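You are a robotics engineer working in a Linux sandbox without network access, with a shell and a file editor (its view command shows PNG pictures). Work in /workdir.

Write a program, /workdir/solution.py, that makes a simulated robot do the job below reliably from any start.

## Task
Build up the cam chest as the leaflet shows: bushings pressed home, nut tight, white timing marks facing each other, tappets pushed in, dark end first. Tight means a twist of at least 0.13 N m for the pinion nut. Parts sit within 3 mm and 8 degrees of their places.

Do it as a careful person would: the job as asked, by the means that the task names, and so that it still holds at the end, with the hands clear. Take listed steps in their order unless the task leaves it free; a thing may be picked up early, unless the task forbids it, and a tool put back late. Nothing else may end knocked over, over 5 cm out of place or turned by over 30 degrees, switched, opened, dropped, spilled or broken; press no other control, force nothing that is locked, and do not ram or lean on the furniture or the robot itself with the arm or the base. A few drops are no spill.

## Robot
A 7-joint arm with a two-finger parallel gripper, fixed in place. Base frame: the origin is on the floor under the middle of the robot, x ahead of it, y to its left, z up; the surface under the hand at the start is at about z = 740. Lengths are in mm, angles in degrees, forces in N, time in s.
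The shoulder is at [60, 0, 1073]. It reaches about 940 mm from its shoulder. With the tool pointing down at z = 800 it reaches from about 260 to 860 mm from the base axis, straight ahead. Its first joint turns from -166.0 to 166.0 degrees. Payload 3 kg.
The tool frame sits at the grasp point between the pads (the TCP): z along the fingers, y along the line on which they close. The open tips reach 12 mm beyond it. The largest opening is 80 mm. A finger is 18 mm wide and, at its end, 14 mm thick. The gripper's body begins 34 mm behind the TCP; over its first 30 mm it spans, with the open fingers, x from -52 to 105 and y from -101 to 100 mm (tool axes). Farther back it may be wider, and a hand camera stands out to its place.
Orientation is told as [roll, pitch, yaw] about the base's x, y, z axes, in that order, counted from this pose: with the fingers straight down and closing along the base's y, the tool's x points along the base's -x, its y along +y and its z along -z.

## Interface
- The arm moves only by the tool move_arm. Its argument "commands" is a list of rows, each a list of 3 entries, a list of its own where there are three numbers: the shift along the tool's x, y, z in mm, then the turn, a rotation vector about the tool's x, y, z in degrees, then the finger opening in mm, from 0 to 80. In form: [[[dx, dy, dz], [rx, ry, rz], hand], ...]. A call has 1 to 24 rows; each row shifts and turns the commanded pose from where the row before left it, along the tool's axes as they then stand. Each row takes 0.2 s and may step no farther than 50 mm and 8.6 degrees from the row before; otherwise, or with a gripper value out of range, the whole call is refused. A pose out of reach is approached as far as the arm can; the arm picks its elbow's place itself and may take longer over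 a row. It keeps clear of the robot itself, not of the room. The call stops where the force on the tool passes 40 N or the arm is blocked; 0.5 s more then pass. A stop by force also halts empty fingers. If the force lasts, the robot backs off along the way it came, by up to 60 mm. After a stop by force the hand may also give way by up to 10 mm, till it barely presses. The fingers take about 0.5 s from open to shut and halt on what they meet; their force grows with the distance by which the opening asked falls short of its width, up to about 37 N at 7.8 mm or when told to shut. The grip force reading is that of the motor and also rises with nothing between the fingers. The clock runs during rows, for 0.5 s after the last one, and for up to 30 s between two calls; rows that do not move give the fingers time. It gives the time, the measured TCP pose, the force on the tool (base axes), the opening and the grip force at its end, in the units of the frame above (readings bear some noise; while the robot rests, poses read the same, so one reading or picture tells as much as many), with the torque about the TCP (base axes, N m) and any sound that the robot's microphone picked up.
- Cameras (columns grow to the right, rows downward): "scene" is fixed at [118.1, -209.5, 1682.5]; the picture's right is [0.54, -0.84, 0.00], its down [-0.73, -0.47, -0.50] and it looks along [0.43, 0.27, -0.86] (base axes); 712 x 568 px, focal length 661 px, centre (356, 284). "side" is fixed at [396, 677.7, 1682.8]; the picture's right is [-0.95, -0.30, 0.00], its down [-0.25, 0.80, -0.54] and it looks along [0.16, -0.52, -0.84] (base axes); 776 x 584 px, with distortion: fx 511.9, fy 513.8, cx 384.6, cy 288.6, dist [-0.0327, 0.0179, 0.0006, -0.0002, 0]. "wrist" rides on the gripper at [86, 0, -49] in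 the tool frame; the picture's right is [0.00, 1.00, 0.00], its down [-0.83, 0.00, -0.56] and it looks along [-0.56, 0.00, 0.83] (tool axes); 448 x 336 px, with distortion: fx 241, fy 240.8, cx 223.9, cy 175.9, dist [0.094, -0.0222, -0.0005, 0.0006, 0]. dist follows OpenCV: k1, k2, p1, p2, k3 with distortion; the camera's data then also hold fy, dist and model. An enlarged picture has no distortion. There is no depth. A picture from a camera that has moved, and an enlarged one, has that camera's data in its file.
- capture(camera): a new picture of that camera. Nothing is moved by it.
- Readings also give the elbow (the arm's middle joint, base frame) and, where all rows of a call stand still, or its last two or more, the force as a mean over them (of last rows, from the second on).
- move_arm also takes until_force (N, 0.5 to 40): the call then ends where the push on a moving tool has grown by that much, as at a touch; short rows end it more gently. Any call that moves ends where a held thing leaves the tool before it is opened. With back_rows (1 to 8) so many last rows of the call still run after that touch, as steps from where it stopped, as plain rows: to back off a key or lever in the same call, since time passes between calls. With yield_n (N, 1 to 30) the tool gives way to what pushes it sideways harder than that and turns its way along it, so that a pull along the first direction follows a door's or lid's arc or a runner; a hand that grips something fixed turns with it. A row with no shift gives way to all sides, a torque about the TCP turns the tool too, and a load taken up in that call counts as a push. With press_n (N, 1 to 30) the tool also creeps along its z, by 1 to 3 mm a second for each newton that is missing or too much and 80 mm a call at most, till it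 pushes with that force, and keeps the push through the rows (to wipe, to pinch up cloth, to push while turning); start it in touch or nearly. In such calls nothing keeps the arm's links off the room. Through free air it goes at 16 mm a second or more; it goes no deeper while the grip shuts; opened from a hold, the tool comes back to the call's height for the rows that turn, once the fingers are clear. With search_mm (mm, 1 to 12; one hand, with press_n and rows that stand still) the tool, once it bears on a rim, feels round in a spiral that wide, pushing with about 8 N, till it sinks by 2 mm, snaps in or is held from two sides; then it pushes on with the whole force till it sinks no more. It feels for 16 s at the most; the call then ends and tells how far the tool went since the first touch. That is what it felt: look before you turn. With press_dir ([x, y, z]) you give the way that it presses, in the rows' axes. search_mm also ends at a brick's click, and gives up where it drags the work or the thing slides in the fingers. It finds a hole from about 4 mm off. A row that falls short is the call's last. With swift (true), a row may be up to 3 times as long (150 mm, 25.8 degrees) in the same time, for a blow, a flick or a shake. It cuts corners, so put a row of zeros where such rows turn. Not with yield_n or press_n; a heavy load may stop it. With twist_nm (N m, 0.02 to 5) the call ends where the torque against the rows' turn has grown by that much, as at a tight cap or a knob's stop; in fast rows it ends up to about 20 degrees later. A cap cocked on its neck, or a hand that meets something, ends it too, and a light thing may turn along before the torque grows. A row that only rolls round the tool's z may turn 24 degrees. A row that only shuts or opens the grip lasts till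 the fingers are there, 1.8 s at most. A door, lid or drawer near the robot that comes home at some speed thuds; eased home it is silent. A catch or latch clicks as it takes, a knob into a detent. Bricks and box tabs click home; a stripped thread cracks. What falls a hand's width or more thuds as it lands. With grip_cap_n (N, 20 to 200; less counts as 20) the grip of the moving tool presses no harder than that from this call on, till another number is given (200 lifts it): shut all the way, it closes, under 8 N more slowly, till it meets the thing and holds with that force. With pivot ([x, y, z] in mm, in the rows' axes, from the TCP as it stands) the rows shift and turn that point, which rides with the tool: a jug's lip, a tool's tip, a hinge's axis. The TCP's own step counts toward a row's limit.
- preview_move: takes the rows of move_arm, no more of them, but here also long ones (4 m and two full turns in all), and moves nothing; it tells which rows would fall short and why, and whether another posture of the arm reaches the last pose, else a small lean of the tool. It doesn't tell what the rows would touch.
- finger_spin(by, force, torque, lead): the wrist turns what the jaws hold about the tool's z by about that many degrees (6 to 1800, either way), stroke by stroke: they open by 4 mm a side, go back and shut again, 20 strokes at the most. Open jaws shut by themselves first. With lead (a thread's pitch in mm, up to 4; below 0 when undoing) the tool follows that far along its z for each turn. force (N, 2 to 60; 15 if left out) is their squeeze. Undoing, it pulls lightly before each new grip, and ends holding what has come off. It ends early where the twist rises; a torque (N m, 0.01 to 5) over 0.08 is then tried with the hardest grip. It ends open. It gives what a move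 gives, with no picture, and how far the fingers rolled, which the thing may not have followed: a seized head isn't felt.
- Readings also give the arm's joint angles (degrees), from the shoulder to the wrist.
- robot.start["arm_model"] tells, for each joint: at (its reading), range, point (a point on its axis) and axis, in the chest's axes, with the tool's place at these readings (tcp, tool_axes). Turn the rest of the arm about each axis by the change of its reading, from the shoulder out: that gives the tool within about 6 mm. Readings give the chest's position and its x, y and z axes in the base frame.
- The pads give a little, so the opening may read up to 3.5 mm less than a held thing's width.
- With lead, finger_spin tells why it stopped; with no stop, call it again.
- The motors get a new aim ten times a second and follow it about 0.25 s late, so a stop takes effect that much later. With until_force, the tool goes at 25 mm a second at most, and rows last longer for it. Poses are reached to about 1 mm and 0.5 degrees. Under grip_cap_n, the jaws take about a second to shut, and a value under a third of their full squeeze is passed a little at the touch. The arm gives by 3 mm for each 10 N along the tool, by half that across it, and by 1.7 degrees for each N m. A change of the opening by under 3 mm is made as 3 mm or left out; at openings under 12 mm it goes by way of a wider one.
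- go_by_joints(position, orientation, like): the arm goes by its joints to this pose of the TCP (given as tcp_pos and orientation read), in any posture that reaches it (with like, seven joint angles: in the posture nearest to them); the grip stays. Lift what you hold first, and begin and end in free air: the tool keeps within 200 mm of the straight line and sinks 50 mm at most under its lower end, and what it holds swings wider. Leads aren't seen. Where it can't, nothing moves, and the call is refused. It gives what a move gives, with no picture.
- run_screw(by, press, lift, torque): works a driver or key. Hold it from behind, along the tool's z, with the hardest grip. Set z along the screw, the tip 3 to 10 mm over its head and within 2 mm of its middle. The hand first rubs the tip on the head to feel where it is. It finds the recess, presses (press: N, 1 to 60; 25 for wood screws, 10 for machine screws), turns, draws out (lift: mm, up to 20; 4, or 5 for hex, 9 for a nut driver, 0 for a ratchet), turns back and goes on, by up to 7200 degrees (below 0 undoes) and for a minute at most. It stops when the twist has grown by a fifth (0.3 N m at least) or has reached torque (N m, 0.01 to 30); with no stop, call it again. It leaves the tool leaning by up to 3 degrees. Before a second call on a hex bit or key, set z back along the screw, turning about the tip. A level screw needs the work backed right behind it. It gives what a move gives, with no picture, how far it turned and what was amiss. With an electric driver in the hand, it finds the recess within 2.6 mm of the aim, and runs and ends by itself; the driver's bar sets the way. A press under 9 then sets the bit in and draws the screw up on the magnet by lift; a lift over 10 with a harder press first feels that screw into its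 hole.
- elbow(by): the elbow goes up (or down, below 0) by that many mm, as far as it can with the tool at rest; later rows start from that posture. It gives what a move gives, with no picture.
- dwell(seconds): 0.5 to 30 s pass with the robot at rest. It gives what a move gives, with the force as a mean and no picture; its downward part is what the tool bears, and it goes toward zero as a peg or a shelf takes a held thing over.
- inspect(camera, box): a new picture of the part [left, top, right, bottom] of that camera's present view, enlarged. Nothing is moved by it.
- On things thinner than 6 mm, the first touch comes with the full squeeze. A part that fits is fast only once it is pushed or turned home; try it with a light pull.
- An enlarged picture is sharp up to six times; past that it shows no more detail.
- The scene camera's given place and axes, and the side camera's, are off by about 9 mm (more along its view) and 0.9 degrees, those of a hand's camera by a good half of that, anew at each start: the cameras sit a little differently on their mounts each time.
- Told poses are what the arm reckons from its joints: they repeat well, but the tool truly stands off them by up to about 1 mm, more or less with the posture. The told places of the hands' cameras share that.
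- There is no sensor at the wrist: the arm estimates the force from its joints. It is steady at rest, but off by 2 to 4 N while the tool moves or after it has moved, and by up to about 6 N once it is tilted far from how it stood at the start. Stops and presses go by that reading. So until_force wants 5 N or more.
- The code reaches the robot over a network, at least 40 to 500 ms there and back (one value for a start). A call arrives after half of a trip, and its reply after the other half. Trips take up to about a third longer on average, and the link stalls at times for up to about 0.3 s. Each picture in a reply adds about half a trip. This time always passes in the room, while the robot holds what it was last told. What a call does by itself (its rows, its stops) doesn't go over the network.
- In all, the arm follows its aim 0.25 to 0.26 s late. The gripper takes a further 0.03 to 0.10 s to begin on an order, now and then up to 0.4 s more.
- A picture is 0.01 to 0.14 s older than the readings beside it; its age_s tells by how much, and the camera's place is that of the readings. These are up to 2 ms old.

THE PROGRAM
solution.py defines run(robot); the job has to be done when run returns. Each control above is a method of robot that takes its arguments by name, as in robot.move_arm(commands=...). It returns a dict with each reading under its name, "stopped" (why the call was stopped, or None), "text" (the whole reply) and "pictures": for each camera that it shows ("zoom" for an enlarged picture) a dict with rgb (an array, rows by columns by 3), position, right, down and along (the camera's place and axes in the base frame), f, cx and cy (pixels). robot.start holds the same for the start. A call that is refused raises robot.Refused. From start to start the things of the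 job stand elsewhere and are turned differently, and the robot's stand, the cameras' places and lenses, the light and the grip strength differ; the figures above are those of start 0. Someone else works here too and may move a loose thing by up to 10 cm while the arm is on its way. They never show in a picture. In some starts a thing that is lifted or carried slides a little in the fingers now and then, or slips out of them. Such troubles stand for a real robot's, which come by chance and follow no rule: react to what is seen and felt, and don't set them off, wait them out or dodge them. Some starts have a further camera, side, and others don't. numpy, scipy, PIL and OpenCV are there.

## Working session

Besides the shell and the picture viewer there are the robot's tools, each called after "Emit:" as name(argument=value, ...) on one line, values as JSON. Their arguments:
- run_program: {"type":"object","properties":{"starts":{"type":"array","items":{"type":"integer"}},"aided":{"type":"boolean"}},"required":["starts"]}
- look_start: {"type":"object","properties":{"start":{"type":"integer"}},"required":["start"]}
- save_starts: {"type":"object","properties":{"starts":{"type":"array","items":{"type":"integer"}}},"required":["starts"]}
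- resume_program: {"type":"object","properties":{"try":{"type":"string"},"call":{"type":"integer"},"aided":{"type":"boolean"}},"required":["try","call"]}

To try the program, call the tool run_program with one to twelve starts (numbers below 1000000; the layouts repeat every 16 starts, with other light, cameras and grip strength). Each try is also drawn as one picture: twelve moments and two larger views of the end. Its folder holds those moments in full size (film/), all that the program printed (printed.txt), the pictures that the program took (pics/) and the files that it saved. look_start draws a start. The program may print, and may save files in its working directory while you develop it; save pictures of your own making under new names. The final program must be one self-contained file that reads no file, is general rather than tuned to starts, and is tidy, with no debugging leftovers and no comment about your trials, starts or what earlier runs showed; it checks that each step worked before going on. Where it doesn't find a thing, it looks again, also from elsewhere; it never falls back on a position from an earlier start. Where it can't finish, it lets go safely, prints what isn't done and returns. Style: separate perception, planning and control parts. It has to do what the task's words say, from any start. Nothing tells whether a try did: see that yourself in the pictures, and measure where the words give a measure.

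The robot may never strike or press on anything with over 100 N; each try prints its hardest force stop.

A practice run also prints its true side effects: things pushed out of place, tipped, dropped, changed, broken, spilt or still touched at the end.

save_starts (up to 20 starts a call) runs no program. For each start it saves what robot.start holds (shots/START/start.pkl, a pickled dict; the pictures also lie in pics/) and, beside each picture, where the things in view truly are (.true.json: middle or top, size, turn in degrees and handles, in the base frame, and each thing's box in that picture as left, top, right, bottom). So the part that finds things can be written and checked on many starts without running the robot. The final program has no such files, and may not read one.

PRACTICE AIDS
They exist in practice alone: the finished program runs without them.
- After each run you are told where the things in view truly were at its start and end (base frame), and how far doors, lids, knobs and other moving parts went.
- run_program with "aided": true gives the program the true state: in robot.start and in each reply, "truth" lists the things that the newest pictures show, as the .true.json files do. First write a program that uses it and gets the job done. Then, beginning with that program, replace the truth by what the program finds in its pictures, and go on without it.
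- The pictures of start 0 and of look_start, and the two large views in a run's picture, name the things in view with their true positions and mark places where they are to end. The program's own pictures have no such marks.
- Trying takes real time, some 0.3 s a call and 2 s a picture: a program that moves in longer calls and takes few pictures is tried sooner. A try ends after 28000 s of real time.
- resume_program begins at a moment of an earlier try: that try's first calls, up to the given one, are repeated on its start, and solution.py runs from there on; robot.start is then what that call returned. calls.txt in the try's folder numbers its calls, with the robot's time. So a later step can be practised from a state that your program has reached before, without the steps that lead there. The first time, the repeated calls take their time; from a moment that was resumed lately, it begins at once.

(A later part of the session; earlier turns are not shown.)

```bash
cd /workdir; sed -n 1500,1770p solution.py
```

```text
        spots = self.scene.chest.pose @ grid
        inland = np.minimum(grid[:, :2] - Scene.LOW, Scene.HIGH - grid[:, :2]).min(1)
        reach = norm((spots - self.kinematics.shoulder)[:, :2])
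        room = obstacles.distances(spots + 10 * EZ).min(0)
        worth = room.clip(0, 100) + 0.5 * inland.clip(0, 170) - 0.3 * (np.abs(reach - 520) - 90).clip(0)
        found = []
        for _ in range(count):
            found.append(spots[worth.argmax()])
            worth[norm(spots - found[-1]) < 90] = -np.inf
        return found

    def put_downs(self, move, tilt, spots, obstacles):
        """The costs and ways to end a move on one of the spots, so that the part settles with that tilt."""
        kind, grip, hold = move.part.kind, move.grip, move.hold
        pitches = sorted(range(-60, 61), key=abs)
        misses = [abs(angle_between(turn(pitch * EY) @ DOWN @ hold.axis, EZ) - tilt) for pitch in pitches]
        options = {first((pitch, miss) for pitch, miss in zip(pitches, misses) if miss <= 0.6 + share * grip.slack)
                   for share in (0, 0.4, 0.7, 1)} - {None}
        found = []
        for (pitch, miss), spot, yaw in itertools.product(options, spots, range(0, 360, 30)):
            R = yawed(yaw) @ turn(pitch * EY) @ DOWN @ hold.R
            target = Pose(spot - R @ kind.middle * (1, 1, 0) + (0.5 - kind.lowest(R)) * EZ, R)
            cost = self.cost(target @ hold.inverse(), grip.opening, obstacles) + miss / 12
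            found.append((cost, replace(move, target=target, tilt=tilt)))
        return cheapest(found)

    def resting_place(self, move):
        """Where a part that can't be fitted after all is put: on a free spot, or else back where it was."""
        obstacles = Obstacles(self.scene.solids())
        spots = self.free_spots(obstacles)
        shifts = (shift for tilt in move.part.kind.tilts for _, shift in self.put_downs(move, tilt, spots, obstacles))
        return next((shift.target for shift in shifts), move.part.pose.raised(0.5))

    def upright(self, place, opening, tool):
        """A clear pose at a place with the fingers straight down, turned as much like the tool as can be."""
        obstacles = Obstacles(self.scene.solids())
        yaws = sorted(range(-180, 180, 20), key=abs)
        poses = [Pose(place, yawed(yaw) @ swing(tool.axis, -EZ) @ tool.R) for yaw in yaws]
        return next((pose for pose in poses if self.cost(pose, opening, obstacles) < np.inf), poses[0])

    def fitting(self, part, step, obstacles):
        """A move that takes a part straight to its place in a step, or None."""
        grip = GRIPS[part.kind][0]
        for lean in grip.leans if step else ():
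            for _, move in self.picks(part.ways_round()[0], grip, [lean], obstacles, every_side=len(step.spins) == 1):
                if goal := self.best_goal(step, move.hold, grip, obstacles):
                    return replace(move, target=goal)
        return None

    def way_out(self, part, obstacles):
        """The shortest way on which a part can slide to where it can be gripped, as shifts from its place, or None."""
        kind, skin = part.kind, np.vstack([solid.skin(4) for solid in part.solids])
        tilt = min((*kind.rests, 180), key=lambda rest: abs(rest - angle_between(part.pose.axis, EZ)))
        lying, core = settled(kind, part.pose.raised(0.5), tilt), skin + 0.08 * (part.middle - skin) + 1.5 * EZ
        core = np.vstack([part.middle + EZ, core[obstacles.distances(core).min(0) > 2]])
        ways, seen = [[(0, 0, 0)]], {(0, 0, 0)}
        for way in ways:
            (x, y, _), slid = way[-1], Thing(kind, lying.shifted(way[-1]))
            if (len(way) > 3 and (x + y) % 8 == 0 and obstacles.gaps(slid.pose @ part.pose.local(skin) + EZ, 1).all()
                    and self.picks(slid, GRIPS[kind][0], vec(0, 30, -30) - tilt, obstacles)):
                return np.array([*way[:-2:2], way[-1]], float)
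            for shift in itertools.product((x, x - 4, x + 4), (y, y - 4, y + 4), [0]):
                if shift not in seen and len(way) < 40 and obstacles.gaps(core + shift, 1).all():
                    ways.append([*way, shift])
                seen.add(shift)
        return None

    def dragging(self, part, obstacles):
        """A move that slides a part as far along its way out as the hand can follow, or None.

        The hand's tilt, its yaw and the spot on which its lowest corner bears are drawn by lot and then improved.
        """
        way, lot = self.way_out(part, obstacles), np.random.default_rng(0)
        if way is None:
            return None
        top = vec(*part.middle[:2], part.pose.p[2] - part.kind.lowest(-part.pose.R))

        def rated(choice):
            R = turn(55 * vec(*choice[:2], 0)) @ yawed(180 * choice[2]) @ DOWN
            tips, aside = finger_points(0) @ R.T, vec(*choice[3:], 0) / max(1, norm(choice[3:]))
            tool = Pose(top + part.kind.face[0] * aside - tips[tips[:, 2].argmin()], R)
            costs = (self.cost(tool.shifted(shift), 0, obstacles) for shift in way)
            costs = list(itertools.takewhile(np.isfinite, costs))
            cost = max(costs, default=np.inf) + 4 * norm(aside) + self.repeat_cost(tool) - 30 * len(costs) / len(way)
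            return cost, choice, Drag(part, tool, way[:len(costs)])

        drawn = (option for option in map(rated, lot.uniform(-1, 1, (15000, 5))) if option[0] < np.inf)
        options = cheapest(itertools.islice(drawn, 20))
        for count in range(300 if options else 0):
            _, choice, _ = options[count % min(4, len(options))]
            options = cheapest([*options, rated(choice + lot.normal(0, (0.07, 0.07, 0.03, 0.2, 0.2)))])
        return next((drag for _, _, drag in options if len(drag.way) > 1), None)

    def shifts(self, part, grip, tilts, obstacles):
        """Moves that take a part with that grip and put it on a free spot with one of these tilts, best first."""
        leans = (90, -90) if grip.endwise else range(-180, 180, 15 if grip.skew else 5)
        spots = self.free_spots(obstacles)
        picks = cheapest(pick for way in part.ways_round() for pick in self.picks(way, grip, leans, obstacles))
        for tilt in tilts:
            options = ([(cost + more, shift) for more, shift in self.put_downs(move, tilt, spots, obstacles)]
                       for cost, move in picks)
            yield from (move for _, move in cheapest(sum(itertools.islice(filter(None, options), 5), [])))

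    def fetching(self, part, makeshifts, obstacles):
        """A move that brings a part to a free spot anyhow, or None."""
        grips = (grip.makeshift(skew, aside) for skew, aside in makeshifts for grip in GRIPS[part.kind])
        tilts = (angle_between(part.pose.axis, EZ), *part.kind.rests)
        return first(move for grip in grips for move in self.shifts(part, grip, tilts, obstacles))

    def staging(self, part, step, obstacles):
        """A move that puts a part on a free spot, so that it is nearer to being fitted in a step, or None."""
        kind, grips = part.kind, GRIPS[part.kind]

        def standing_up(thing):
            return first(self.shifts(thing, grips[0], kind.rests[:1], obstacles))

        def laying_down(thing):
            moves = (itertools.islice(self.shifts(thing, grip, kind.rests[-1:], obstacles), 8) for grip in grips)
            for move in itertools.chain.from_iterable(moves):
                laid = Thing(kind, settled(kind, move.target, move.tilt))
                if step and self.fitting(laid, step, obstacles) or standing_up(laid):
                    return move
            return None

        topples = grips[0].slack == 0 and part.pose.axis[2] < 0.9
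        ways = (laying_down, standing_up) if topples else (standing_up, laying_down)
        return first(way(part) for way in ways) or self.fetching(part, MAKESHIFTS[:1], obstacles)

    def moves(self, step):
        """Moves for a step, from the plainest to the most awkward, or None for each that is impossible.

        What has fallen into the chest comes first.
        """
        def all_but(*parts):
            return Obstacles(self.scene.solids(but=parts))

        def making_room(count):
            for part in parts:
                near = sorted(self.scene.loose, key=lambda other: norm(other.middle - part.middle))[1:4]
                for others in itertools.combinations(near, count):
                    if norm(others[-1].middle - part.middle) < 170 and self.staging(part, step, all_but(part, *others)):
                        yield from (self.staging(other, None, all_but(other)) for other in others)

        fallen = list(filter(self.scene.is_in_chest, self.scene.loose))
        yield from (self.staging(part, None, all_but(part)) for part in fallen if part.kind is not step.kind)
        parts = [part for part in fallen if part.kind is step.kind] or self.scene.loose_ones(step.kind)
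        parts.sort(key=lambda part: norm(part.middle - self.kinematics.shoulder))
        yield from (self.fitting(part, step, all_but(part)) for part in parts)
        yield from (self.staging(part, step, all_but(part)) for part in parts)
        yield from making_room(1)
        yield from (self.dragging(part, all_but(part)) for part in parts)
        yield from (self.fetching(part, MAKESHIFTS[1:], all_but(part)) for part in parts)
        yield from making_room(2)

    def plan(self, step):
        """The next move for a step, or None. As a last resort the hand passes closer and failed picks are repeated."""
        for leeway in self.LEEWAYS:
            self.leeway = leeway
            if move := first(self.moves(step)):
                return move
            self.tried.clear()
        return None

    def is_clear(self, start, end, opening, load, obstacles, room=12):
        """Whether the joints can go straight from one posture to another, with that much room round the hand."""
        points = np.vstack([finger_points(opening)[::3], BODY_POINTS[::3], *load])
        way = norm(self.kinematics.forward(end)[0].p - self.kinematics.forward(start)[0].p)
        for joints in np.linspace(end, start, 2 + int(np.abs(end - start).max() / 8 + way / 20))[:-1]:
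            hand = self.kinematics.forward(joints)[0] @ points
            if ((obstacles.gaps(hand) < room).any() or hand[:, 2].min() < self.scene.bench + 45 + room
                    or self.arm_gap(joints, obstacles) < 0):
                return False
        return True

    def low_way(self, joints, start, goal, opening, load):
        """The lowest poses by way of which a load can be carried from over a start to over a goal.

        Where the leaflet is in the way, the hand first draws back from it.
        """
        obstacles, kinematics = Obstacles(self.scene.solids()), self.kinematics

        def way(outset, arrival, back):
            top = self.hover(start, outset)
            stops = [top.shifted(-back * self.scene.chest.pose.R[:, 0])] if back else []
            return [top, *stops, self.hover(goal, arrival)]

        def will_do(poses):
            postures = [kinematics.solve(poses[0], joints), *map(kinematics.solve, poses[1:])]
            return (min(map(kinematics.margin, postures)) > 1
                    and all(self.is_clear(a, b, opening, load, obstacles, 15) for a, b in itertools.pairwise(postures)))

        heights = range(80, self.HOVER, 15)
        for back, arrival in itertools.product((0, 70, 140), heights):
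            if will_do(way(arrival, arrival, back)):
                return next(filter(will_do, (way(outset, arrival, back) for outset in heights)))
        return way(self.HOVER, self.HOVER, 0)

    def route(self, joints, goal, opening, load=()):
        """Poses with their postures by way of which the arm gets to a goal, or None."""
        obstacles = Obstacles(self.scene.solids())

        def drawn_in(pose):
            out = (pose.p - self.kinematics.shoulder) * (1, 1, 0)
            place = pose.p - out + unit(out) * np.clip(norm(out), 400, 500)
            return Pose((*place[:2], self.scene.bench + 330), swing(pose.axis, -EZ) @ pose.R)

        here = self.kinematics.forward(joints)[0]
        for stops in ([], [drawn_in(goal)], [drawn_in(here)], [drawn_in(here), drawn_in(goal)],
                      [here.raised(150), drawn_in(goal)], [drawn_in(here), goal.raised(150)]):
            postures = [joints] + [self.kinematics.solve(pose) for pose in (*stops, goal)]
            if (all(self.kinematics.margin(posture) > 1 for posture in postures[1:])
                    and all(self.is_clear(a, b, opening, load, obstacles) for a, b in itertools.pairwise(postures))):
                return list(zip((*stops, goal), postures[1:]))
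        return None


def settled(kind, pose, tilt):
    """Where a part that is let go of just over the bench comes to rest with that tilt."""
    R = swing(pose.axis, yawed(heading(pose.axis)) @ turn(tilt * EY) @ EZ) @ pose.R
    return Pose(pose.p, R).raised(kind.lowest(pose.R) - 0.5 - kind.lowest(R))


@dataclass
class Step:
    """One part to be fitted: its home, how far it slides into it, and how far short of home it is let go of."""

    name: str
    kind: Kind
    home: Pose
    stroke: float
    short: float = 0.0
    spins: tuple = tuple(range(0, 360, 10))

    @property
    def goals(self):
        return [self.home @ Pose(self.short * EZ, yawed(spin)) for spin in self.spins]

    def mouth(self, goal):
        """The pose just outside the part's place from which it slides to a goal."""
        return goal.shifted((self.stroke - self.short + 3) * goal.axis)

    def is_home(self, part):
        """Whether a part that is lined up with its place is all the way in, and turned rightly if it has marks."""
        return (part is not None and -4 < self.home.local(part.pose.p)[2] < 2.5
                and (not self.kind.marks or norm(turn_of(self.home.R.T @ part.pose.R)) < 7))


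def leaflet_steps(chest):
    """The job in the leaflet's order, for a chest at that pose."""
    def over(place, height):
        return chest @ Pose(place + height * EZ)

    seats, shaft = Chest.SEATS, Chest.SHAFT
    guide = Pose((-10.6, 0, Chest.GUIDE_HEIGHT), turn(-90 * EY))
    return [*(Step(f"{name} bushing", BUSHING, over(seat.p, 28.6), 11.4, short=0.8) for name, seat in seats.items()),
            Step("worm", WORM, over(shaft, 40), 55),
            Step("pinion", PINION, over(shaft, 71), 24, spins=(0,)),
            Step("nut", NUT, over(shaft, 81), 14, short=8.5),
            *(Step(gear.name, gear, over(seats[name].p, 31), 17.6, spins=(0,)) for name, gear in GEARS.items()),
            *(Step(f"{name} shim", SHIM, over(seat.p, 81), 22.5, short=5) for name, seat in seats.items()),
            *(Step(f"{name} tappet", TAPPET, chest @ seat @ guide, 50, short=25) for name, seat in seats.items())]


NUT_LEAD, NUT_TORQUE = 1.25, 0.2
NUDGES = [Pose(aside * level(way), yawed(spin)) for aside, way, spin in (
    (0, 0, 0), (0, 0, 4), (0, 0, -4), (0.8, 0, 0), (0.8, 180, 0), (0.8, 90, 2), (0.8, 270, -2), (0, 0, 8), (0, 0, -8),
    *((1.6, way, 0) for way in range(30, 360, 60)))]


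# ======================================================================================
# Control
```

```bash
cd /workdir; sed -n 1770,2060p solution.py
```

```text
# Control
# ======================================================================================

class Mishap(Exception):
    """Something didn't go as planned."""


class Refusal(Mishap):
    """The robot refused a call, and nothing has moved."""


class Arm:
    """The robot's controls, in terms of true poses. `aim` follows the commanded pose, from which the rows count."""

    def __init__(self, robot, rig):
        self.robot, self.rig = robot, rig
        self.reading, self.lens = robot.start, robot.start["pictures"]["wrist"]
        self.aim, self.asked_opening = self.pose, 80.0

    @property
    def told(self):
        turned = Rotation.from_euler("xyz", self.reading["orientation"], degrees=True)
        return Pose(self.reading["tcp_pos"], turned.as_matrix() @ DOWN)

    @property
    def pose(self):
        return self.rig.correction(self.joints) @ self.told

    @property
    def joints(self):
        return np.array(self.reading["joint angles"], float)

    @property
    def opening(self):
        return self.reading["opening"]

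    def call(self, control, aim=None, **arguments):
        """Works a control that should end at some aim. False if the call was stopped."""
        try:
            self.reading = getattr(self.robot, control)(**arguments)
        except self.robot.Refused as refusal:
            raise Refusal(f"the robot refused a move: {refusal}") from None
        self.aim = self.pose if self.reading["stopped"] or aim is None else aim.towards(self.pose, 0.25)
        return not self.reading["stopped"]

    def follow(self, goal, step, **guards):
        """Goes straight towards a pose, by rows of at most that many mm. False if it was stopped on the way."""
        start = self.aim
        count = int(max(norm(goal.p - start.p) / step, norm(turn_of(start.R.T @ goal.R)) / 6)) + 1
        for first in range(0, count, 24):
            poses = [start.towards(goal, (i + 1) / count) for i in range(first, min(count, first + 24))]
            rows = [[a.local(b.p).tolist(), turn_of(a.R.T @ b.R).tolist(), self.asked_opening]
                    for a, b in itertools.pairwise([self.aim, *poses])]
            if not self.call("move_arm", poses[-1], commands=rows, **guards):
                return False
        return True

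    def line(self, goal, step=30):
        """Goes straight to a pose through free air."""
        if not self.follow(goal, step):
            raise Mishap(f"the arm was stopped: {self.reading['stopped']}")

    def feel(self, goal, step=1.2, force=7):
        """Goes slowly towards a pose till it touches something. Gives the distance that is left."""
        way = unit(goal.p - self.aim.p)
        arrived = self.follow(goal, step, until_force=force)
        left = (goal.p - self.pose.p) @ way
        if not arrived:
            self.aim = goal.shifted(-left * way)
        return left

    def settle(self, goal):
        """Repeats an aim till the arm, which sticks a little, is at just that height."""
        for _ in range(5):
            if abs(self.pose.p[2] - goal.p[2]) > 0.45:
                self.line(goal)

    def jump(self, pose, joints):
        told = self.rig.correction(joints).inverse() @ pose
        orientation = Rotation.from_matrix(told.R @ DOWN).as_euler("xyz", degrees=True).tolist()
        if not self.call("go_by_joints", pose, position=told.p.tolist(), orientation=orientation, like=joints.tolist()):
            raise Mishap(f"the arm was stopped: {self.reading['stopped']}")

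    def set_opening(self, opening):
        if opening != self.asked_opening:
            self.asked_opening = float(opening)
            self.line(self.aim)

    def spin(self, by, torque, lead):
        """Screws on what is between the fingers. True once it holds that torque."""
        self.call("finger_spin", by=by, force=25, torque=torque, lead=lead)
        self.asked_opening = self.opening
        return "rose to the torque" in self.reading["text"]

    def zoom(self, pixel, factor):
        """An enlarged picture round that pixel of the hand camera."""
        size = vec(*self.lens["rgb"].shape[1::-1])
        half = size / 2 / factor
        middle = np.clip(pixel, half, size - half)
        reply = self.robot.inspect(camera="wrist", box=np.r_[middle - half, middle + half].tolist())
        view = View(reply["pictures"]["zoom"], self.rig, self.joints, self.opening)
        self.rig.note_camera(self.told.inverse() @ view.told)
        return view

    def view(self, point, width):
        """A picture that shows about so many mm round a point."""
        local = (self.pose @ self.rig.told_camera @ self.rig.mount).local(point)
        distortion = vec(*self.lens.get("dist", np.zeros(5)))
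        flat = cv2.projectPoints(local[None], np.zeros(3), np.zeros(3), np.eye(3), distortion)[0].ravel()
        factor = self.lens["rgb"].shape[1] / self.lens["f"] * local[2] / width
        return self.zoom(vec(self.lens["cx"], self.lens["cy"]) + self.lens["f"] * flat, np.clip(factor, 1.15, 6))

    def close_up(self, part):
        return self.view(part.middle, 45 + 1.7 * max(part.kind.length, 2 * part.kind.radius))

    def quarters(self):
        """The hand camera's whole view, in four enlarged pictures."""
        rows, columns = self.lens["rgb"].shape[:2]
        return [self.zoom(corner, 1.85) for corner in itertools.product((0, columns), (0, rows))]


class Worker:
    """Moves the arm about the scene."""

    def __init__(self, arm, planner):
        self.arm, self.planner, self.scene = arm, planner, planner.scene

    def travel(self, goal, load=()):
        """Goes through free air to a pose, with the elbow up."""
        route = self.planner.route(self.arm.joints, goal, round(self.arm.opening), load)
        if route is None:
            raise Mishap("there is no clear way to the next pose")
        for pose, joints in route:
            self.swing_to(pose, joints)

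    def swing_to(self, pose, joints):
        """Goes straight by the joints. A way that the robot doesn't find at once is gone by halves."""
        halfway = (self.arm.joints + joints) / 2
        try:
            self.arm.jump(pose, joints)
        except Refusal:
            if np.abs(joints - halfway).max() < 10:
                self.arm.line(pose, 10)
            else:
                self.swing_to(self.planner.kinematics.forward(halfway)[0], halfway)
                self.swing_to(pose, joints)

    def reaches(self, goal):
        try:
            self.travel(goal)
        except Mishap:
            return False
        return True

    def rise(self):
        self.arm.line(self.planner.hover(self.arm.aim))

    def approach(self, goal, step):
        """Goes to a pose just over the work: straight if it is near, else by way of free air."""
        aim = self.arm.aim
        if norm(goal.p - aim.p) > 70 or angle_between(goal.R[:, 1], aim.R[:, 1]) > 15:
            self.rise()
            self.travel(self.planner.hover(goal))
            self.arm.line(goal.raised(24))
        self.arm.line(goal, step)


class Scout(Worker):
    """Carries the camera round the bench and keeps the scene up to date. Patience: how many looks may be in vain."""

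    visited, patience = (), 36

    def find_chest(self):
        for station in self.planner.lookouts():
            if self.reaches(station):
                view = self.arm.zoom((0, 0), 1)
                if pose := spot_chest(self.scene.chest.kind, view, self.scene.bench):
                    return pose
        raise Mishap("the cam chest can't be seen")

    def calibrate_on(self, views):
        chest = self.scene.chest
        chest.pose, support = calibrate(chest.kind, chest.pose, views, self.arm.rig)
        if support < 0.5:
            raise Mishap("the cam chest can't be measured")

    def measure_chest(self):
        """Finds the chest's exact pose and the rig's errors. Gives the views that it took for this."""
        chest, rig = self.scene.chest, self.arm.rig
        chest.pose = self.find_chest()
        views, sightings = [], []
        for station in self.planner.chest_stations():
            if self.reaches(station):
                wide = self.arm.view(chest.pose @ vec(10, 0, 60), 500)
                sightings.append((wide, spot_chest(chest.kind, wide, self.scene.bench)))
                views += [self.arm.view(chest.pose @ vec(10, y, 60), 210) for y in (-60, 60)]
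        chest.pose = calibrate_roughly(chest.kind, chest.pose, [sighting for sighting in sightings if sighting[1]], rig)
        self.calibrate_on(views)
        balance_white(chest.kind, chest.pose, views, rig)
        return views

    def sweep_bench(self):
        return [view for _ in filter(self.reaches, self.planner.survey_stations()) for view in self.arm.quarters()]

    def survey(self):
        close, views = self.measure_chest(), self.sweep_bench()
        self.calibrate_on(close + views)
        self.scene.find_fixtures(views)
        self.take_stock(views)

    def look_round(self, place, wide=False):
        """Views of a place from three sides."""
        self.arm.set_opening(80)
        views = []
        for _ in itertools.islice(filter(self.reaches, self.planner.stations_round(place, 280 if wide else 220)), 3):
            views += self.arm.quarters() if wide else [self.arm.view(place, 170)]
        return views

    def take_stock(self, views, place=None, radius=0):
        """Looks for the missing parts in the views, and from close by where these leave a doubt."""
        scene = self.scene
        doubts = (part.middle for part in Finder(scene, views, place, radius).take_stock()
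                  if scene.missing(part.kind) and all(norm(part.middle - visited) > 30 for visited in self.visited))
        for doubt in itertools.islice(doubts, 1 + sum(map(scene.missing, NEEDED))):
            self.visited += (doubt,)
            Finder(scene, self.look_round(doubt), doubt).take_stock()

    def ever_wider(self, place):
        """Sets of views to search, each with a place and the radius round it that is gone through thoroughly."""
        in_chest, on_trays = self.planner.nooks()
        close = self.look_round(place)
        self.scene.recount(close)
        yield close, place, 0
        yield close, place, 80
        wide = self.look_round(place, wide=True)
        yield wide, place, 0
        yield from ((self.look_round(nook), nook, 80) for nook in in_chest)
        yield self.sweep_bench(), None, 0
        yield wide, place, 160
        on_trays.sort(key=lambda nook: norm(nook - place))
        yield from ((self.look_round(nook), nook, 60) for nook in on_trays[:4])

    def search(self, kind, place):
        """Looks for a missing part, and for any that it has knocked away, beginning at the place where it was last."""
        scene, self.visited = self.scene, ()
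        lacking = {other: scene.missing(other) - (other is kind) for other in NEEDED}
        for look in self.ever_wider(place):
            self.take_stock(*look)
            if self.patience == 0 or all(scene.missing(other) <= count for other, count in lacking.items()):
                return
            self.patience -= 1

    def part_in(self, step):
        """The part that is in a step's place or nearly, if any, as seen from here or else from three other sides."""
        part, way = Thing(step.kind, step.home), step.short + 14
        seen = self.scene.lined_up(part, way, [self.arm.close_up(part)])
        if step.is_home(seen):
            return seen
        return self.scene.lined_up(part, way, self.look_round(step.home @ (step.kind.length * EZ)))


class Fitter(Worker):
    """Handles the parts.

    `move` is the one that it works on, `hold` the part's pose in the tool's frame while it is held, and `place` where
    the part was last known to be free.
    """

    move = hold = place = None

    @property
    def held(self):
        return Thing(self.move.part.kind, self.arm.pose @ self.hold)

    def carry(self, goal):
        """Carries the held part to 25 mm over a pose. Gives how far its leading end has moved in the fingers."""
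        arm, before, tool = self.arm, self.hold, goal.raised(25) @ self.hold.inverse()
        load = [self.hold @ solid.skin(10) for solid in self.move.part.kind.solids]
        outset, *stops = self.planner.low_way(arm.joints, arm.aim, tool, round(arm.opening), load)
        arm.line(outset)
        if self.check_hold() < 2:
            for stop in stops:
                self.travel(stop, load)
            arm.line(tool)
            self.check_hold()
        return norm(self.hold.p - before.p)

    def look_at(self, part):
        view = self.arm.close_up(part)
        if self.scene.showing(part, [view]) and not self.scene.still_there(part, [view]):
            raise Mishap(f"the {part.kind.name} isn't where it was")
```

```bash
cd /workdir; sed -n 2060,2344p solution.py
```

```text
            raise Mishap(f"the {part.kind.name} isn't where it was")
        return view

    def gauge(self, tool, opening):
        """Feels for a shim's top with the fingertips. Gives the pose in which they clasp it, but not its rest."""
        arm = self.arm
        arm.set_opening(18)
        arm.line(tool.raised(7), 6)
        if not 2 < arm.feel(tool.raised(-3), 0.7, 6) < 8:
            raise Mishap("the shim can't be felt")
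        top = arm.pose.p[2] - tool.p[2]
        arm.line(tool.raised(top + 4), 3)
        arm.set_opening(opening)
        return tool.raised(top - 2)

    def pick(self, move):
        """Takes a part, after a last look at it from above and from close by."""
        arm, part, grip = self.arm, move.part, move.grip
        self.move, self.place = move, part.middle
        self.travel(self.planner.hover(move.standoff))
        arm.set_opening(grip.opening)
        above = self.look_at(part)
        arm.line(move.standoff)
        seen = self.scene.refit(part, [above, self.look_at(part)])
        tool = move.tool.shifted(seen.pose @ grip.point - part.pose @ grip.point)
        is_fine = part.kind is SHIM and move.bite < 1 and abs(seen.pose.axis[2]) > 0.999 and not grip.skew
        if is_fine:
            tool = self.gauge(tool, grip.opening)
        if arm.feel(tool, 3) > 2 and arm.feel(tool) > 2:
            raise Mishap(f"the fingers met something on the way to the {part.kind.name}")
        if is_fine:
            arm.settle(tool)
        arm.set_opening(0)
        if abs(arm.opening - grip.width) > 3.5 + abs(grip.skew) / 6:
            raise Mishap(f"the fingers shut to {arm.opening} mm on the {part.kind.name}")
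        self.move, self.hold = replace(move, part=seen, tool=tool), grip.clamped(arm.pose.inverse() @ seen.pose)
        arm.line(arm.aim.raised(22), 6)

    def drag(self, move):
        """Slides a part along with the shut fingertips, which bear on it by the give of the arm."""
        arm, part = self.arm, move.part
        self.move, self.place = move, part.middle
        self.travel(self.planner.hover(move.tool))
        self.look_at(part)
        arm.set_opening(0)
        arm.line(move.tool.raised(60))
        if arm.feel(move.tool.raised(6), 4) > 2 or arm.feel(move.tool.raised(-16)) > 19:
            raise Mishap(f"the fingers met something on the way to the {part.kind.name}")
        arm.line(arm.aim.raised(-2))
        start = arm.aim
        for shift in move.way:
            self.place = part.middle + shift
            if arm.feel(start.shifted(shift), 3, 20) > 4:
                break
        arm.line(arm.aim.raised(22), 6)
        self.rise()

    def has_slipped(self):
        """Whether the fingers have shut on nothing. The part is then to be looked for under them."""
        if self.hold and self.arm.opening < self.move.grip.width / 2:
            self.hold, self.place = None, vec(*self.held.middle[:2], self.scene.bench + 20)
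        return self.hold is None

    def check_hold(self):
        """Sees how the part sits in the fingers now. Gives how far its leading end has moved in them."""
        if self.has_slipped():
            raise Mishap(f"the {self.move.part.kind.name} slipped out of the fingers")
        before, view = self.hold, self.arm.close_up(self.held)
        screens = self.scene.screens() + self.scene.parts_solids()
        self.hold = sight_in_hand(self.held.kind, before, self.move.grip.point, view, screens)
        return norm(self.hold.p - before.p)

    def release(self):
        self.place, self.hold = self.held.middle, None
        self.arm.set_opening(self.move.grip.opening)
        self.arm.line(self.arm.aim.shifted(-24 * self.arm.aim.axis), 8)

    def put_down(self, target):
        """Sets the held part down at a pose on the bench or on a tray."""
        if not any(self.carry(target) < 2 for _ in range(3)):
            raise Mishap(f"the {self.held.kind.name} sits badly in the fingers")
        self.arm.feel(target @ self.hold.inverse())
        self.release()
        self.rise()

    def back_out(self):
        """After a mishap, ends with the hand empty and high. A part that is still held is put aside,
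        and failing that it is lowered onto whatever is under it."""
        arm = self.arm
        for attempt in range(4):
            try:
                arm.line(arm.aim)
                if self.has_slipped():
                    arm.set_opening(max(arm.asked_opening, min(80, arm.opening + 6)))
                elif attempt > 1:
                    arm.feel(arm.aim.raised(self.scene.bench - arm.aim.p[2]), 3)
                    self.release()
                arm.line(arm.aim.raised(24), 8)
                if self.hold:
                    tool = self.move.part.pose @ self.move.grip.clamped(self.hold).inverse()
                    self.put_down(self.planner.resting_place(replace(self.move, tool=tool)))
                self.rise()
                return
            except Mishap as mishap:
                print(f"While backing out, {mishap}")
        raise Mishap("the hand can't get clear")

    def offer(self, step):
        """Brings the held part to the mouth of its place. Gives the goal that it is lined up with."""
        obstacles = Obstacles(self.scene.solids())
        for _ in range(4):
            goal = self.planner.best_goal(step, self.hold, self.move.grip, obstacles, (0, 1.5, 3))
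            if goal is None:
                break
            mouth = step.mouth(goal)
            if self.carry(mouth) < 2:
                tool = mouth @ self.hold.inverse()
                if self.arm.feel(tool, 5, 10) > 5 and self.arm.feel(tool) > 5:
                    raise Mishap(f"something is in the {step.kind.name}'s way")
                return goal
        raise Mishap(f"the {step.kind.name} sits badly in the fingers")

    def ease_in(self, goal):
        """Slides the held part along its axis to a goal. Where it catches, it is eased off and tried a little aside."""
        left = self.arm.feel(goal @ self.hold.inverse())
        for nudge in NUDGES:
            if left < 1.5 or self.has_slipped():
                return
            tool = goal @ nudge @ self.hold.inverse()
            self.arm.line(tool.shifted((left + 2) * goal.axis), 1.5)
            left = self.arm.feel(tool)

    def slide_in(self, step):
        for _ in range(3):
            goal = self.offer(step)
            mouth = self.arm.aim
            self.ease_in(goal)
            self.check_hold()
            if goal.local(self.held.pose.p)[2] < 3:
                return
            self.arm.line(mouth, 4)
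        raise Mishap(f"the {step.kind.name} doesn't go in")

    def press_bushing(self, step):
        """Presses on the flange with the tips of the fingers."""
        arm = self.arm
        top = self.planner.upright(step.home @ ((BUSHING.length + FINGER_TIP) * EZ), 12, arm.aim)
        arm.set_opening(12)
        for force in (30, 36):
            self.approach(top.raised(12), 4)
            arm.feel(top.raised(-17), 1.25, force)
            if arm.pose.p[2] < top.p[2] + 1.5 and "snap" in arm.reading.get("heard", ""):
                return
        if arm.pose.p[2] > top.p[2] + 1.5:
            raise Mishap("the bushing doesn't go home")

    def tighten_nut(self, step):
        """Spins the nut down its thread, with the fingers following it, till it is tight."""
        arm, opening = self.arm, GRIPS[NUT][0].opening
        seated = self.planner.upright(step.home @ ((FINGER_TIP + 6) * EZ), opening, arm.aim)
        if self.hold:
            self.place, self.hold = step.home.p, None
            arm.spin(720, NUT_TORQUE, NUT_LEAD)
        else:
            arm.set_opening(opening)
            self.approach(seated.raised(24), 8)
        stops = 0
        for _ in range(8):
            arm.feel(Pose(seated.p, swing(arm.aim.axis, -EZ) @ arm.aim.R))
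            stops = stops + 1 if arm.spin(900, NUT_TORQUE, 0.1) else 0
            if stops == 2:
                return
        raise Mishap("the nut doesn't get tight")

    def push_tappet(self, step):
        """Pushes on the tappet's end with the side of the shut fingers till it meets its cam."""
        arm, out = self.arm, step.home.axis
        end = hand_down(step.home @ ((TAPPET.length + 9) * EZ) + 6 * EZ, heading(-out))
        start = end.shifted((step.short + 16) * out)
        self.approach(start.raised(24), 15)
        arm.set_opening(0)
        if arm.feel(start, 4) < 3:
            for _ in range(2):
                arm.feel(end.shifted(-6 * out), 2, 8)
            arm.line(arm.aim.shifted(14 * out))

    FINISHES = {BUSHING: press_bushing, NUT: tighten_nut, TAPPET: push_tappet}

    def finish(self, step):
        """Drives home a part that doesn't drop into its place."""
        if step.kind in self.FINISHES:
            self.FINISHES[step.kind](self, step)
        self.rise()

    def carry_out(self, step, move):
        if isinstance(move, Drag):
            self.drag(move)
        elif move.final:
            self.pick(move)
            self.slide_in(step)
            if step.kind is not NUT:
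                self.release()
            self.finish(step)
        else:
            self.pick(move)
            self.put_down(move.target)

    def manages(self, action, step, *arguments):
        """Whether an action went through. If it didn't, the hand backs out."""
        try:
            action(step, *arguments)
            return True
        except Mishap as mishap:
            print(f"{step.name}: {mishap}")
            self.back_out()
            return False


# ======================================================================================
# The job
# ======================================================================================

BENCH_GUESS = 740.0
MOVES_PER_STEP = 12


def see_home(step, finished, scout, fitter):
    """Whether a step's part is home. One that is only partly in is driven on, or else counted as loose again."""
    seen = scout.part_in(step)
    finished = finished or step.kind not in fitter.FINISHES
    for _ in range(3):
        if seen and step.kind in fitter.FINISHES and not (finished and step.is_home(seen)):
            finished = fitter.manages(fitter.finish, step)
            seen = scout.part_in(step)
    if finished and step.is_home(seen):
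        return True
    if seen and step.kind in (NUT, TAPPET):
        raise Mishap(f"the {step.name} is stuck")
    if seen:
        scout.scene.loose.append(seen)
    return False


def plan_afresh(step, scout):
    """A move for a step, after a new look at all the parts that could serve for it."""
    scene, kind = scout.scene, step.kind
    for part in scene.loose_ones(kind):
        scene.forget(part)
        scout.search(kind, part.middle)
    if scene.missing(kind):
        scout.search(kind, step.home.p + 40 * EZ)
    if move := scout.planner.plan(step):
        return move
    raise Mishap(f"no {kind.name} can be {'reached' if scene.loose_ones(kind) else 'found'}")


def do_step(step, scout, fitter):
    scene, planner = scout.scene, scout.planner
    planner.tried.clear()
    for _ in range(MOVES_PER_STEP):
        move = planner.plan(step) or plan_afresh(step, scout)
        missing = scene.missing(move.part.kind)
        scene.forget(move.part)
        finished = fitter.manages(fitter.carry_out, step, move)
        if move.final and norm((fitter.place - step.home.p)[:2]) < 90 and see_home(step, finished, scout, fitter):
            scene.fitted.append(Thing(step.kind, step.home))
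            return
        planner.tried.append(move.tool)
        if scene.missing(move.part.kind) > missing:
            scout.search(move.part.kind, fitter.place)
    raise Mishap(f"the {step.name} has been tried too often")


def run(robot):
    kinematics, scene = Kinematics(robot.start), Scene(guess_chest(robot.start["pictures"]["scene"], BENCH_GUESS))
    arm, planner = Arm(robot, Rig(kinematics)), Planner(kinematics, scene)
    scout, fitter = Scout(arm, planner), Fitter(arm, planner)
    try:
        scout.survey()
        for step in leaflet_steps(scene.chest.pose):
            do_step(step, scout, fitter)
        print("The cam chest is built up.")
    except Mishap as mishap:
        undone = [step.name for step in leaflet_steps(scene.chest.pose)[len(scene.fitted):]]
        print(f"Stopped, as {mishap}. Not done: {', '.join(undone)}.")
```

```bash
cd /workdir; cp -r src dev/bak/src_ctx11a; md5sum solution.py
```

```text
6c1b5b0e11b2bd7a320f4df8b6e843b8  solution.py
```

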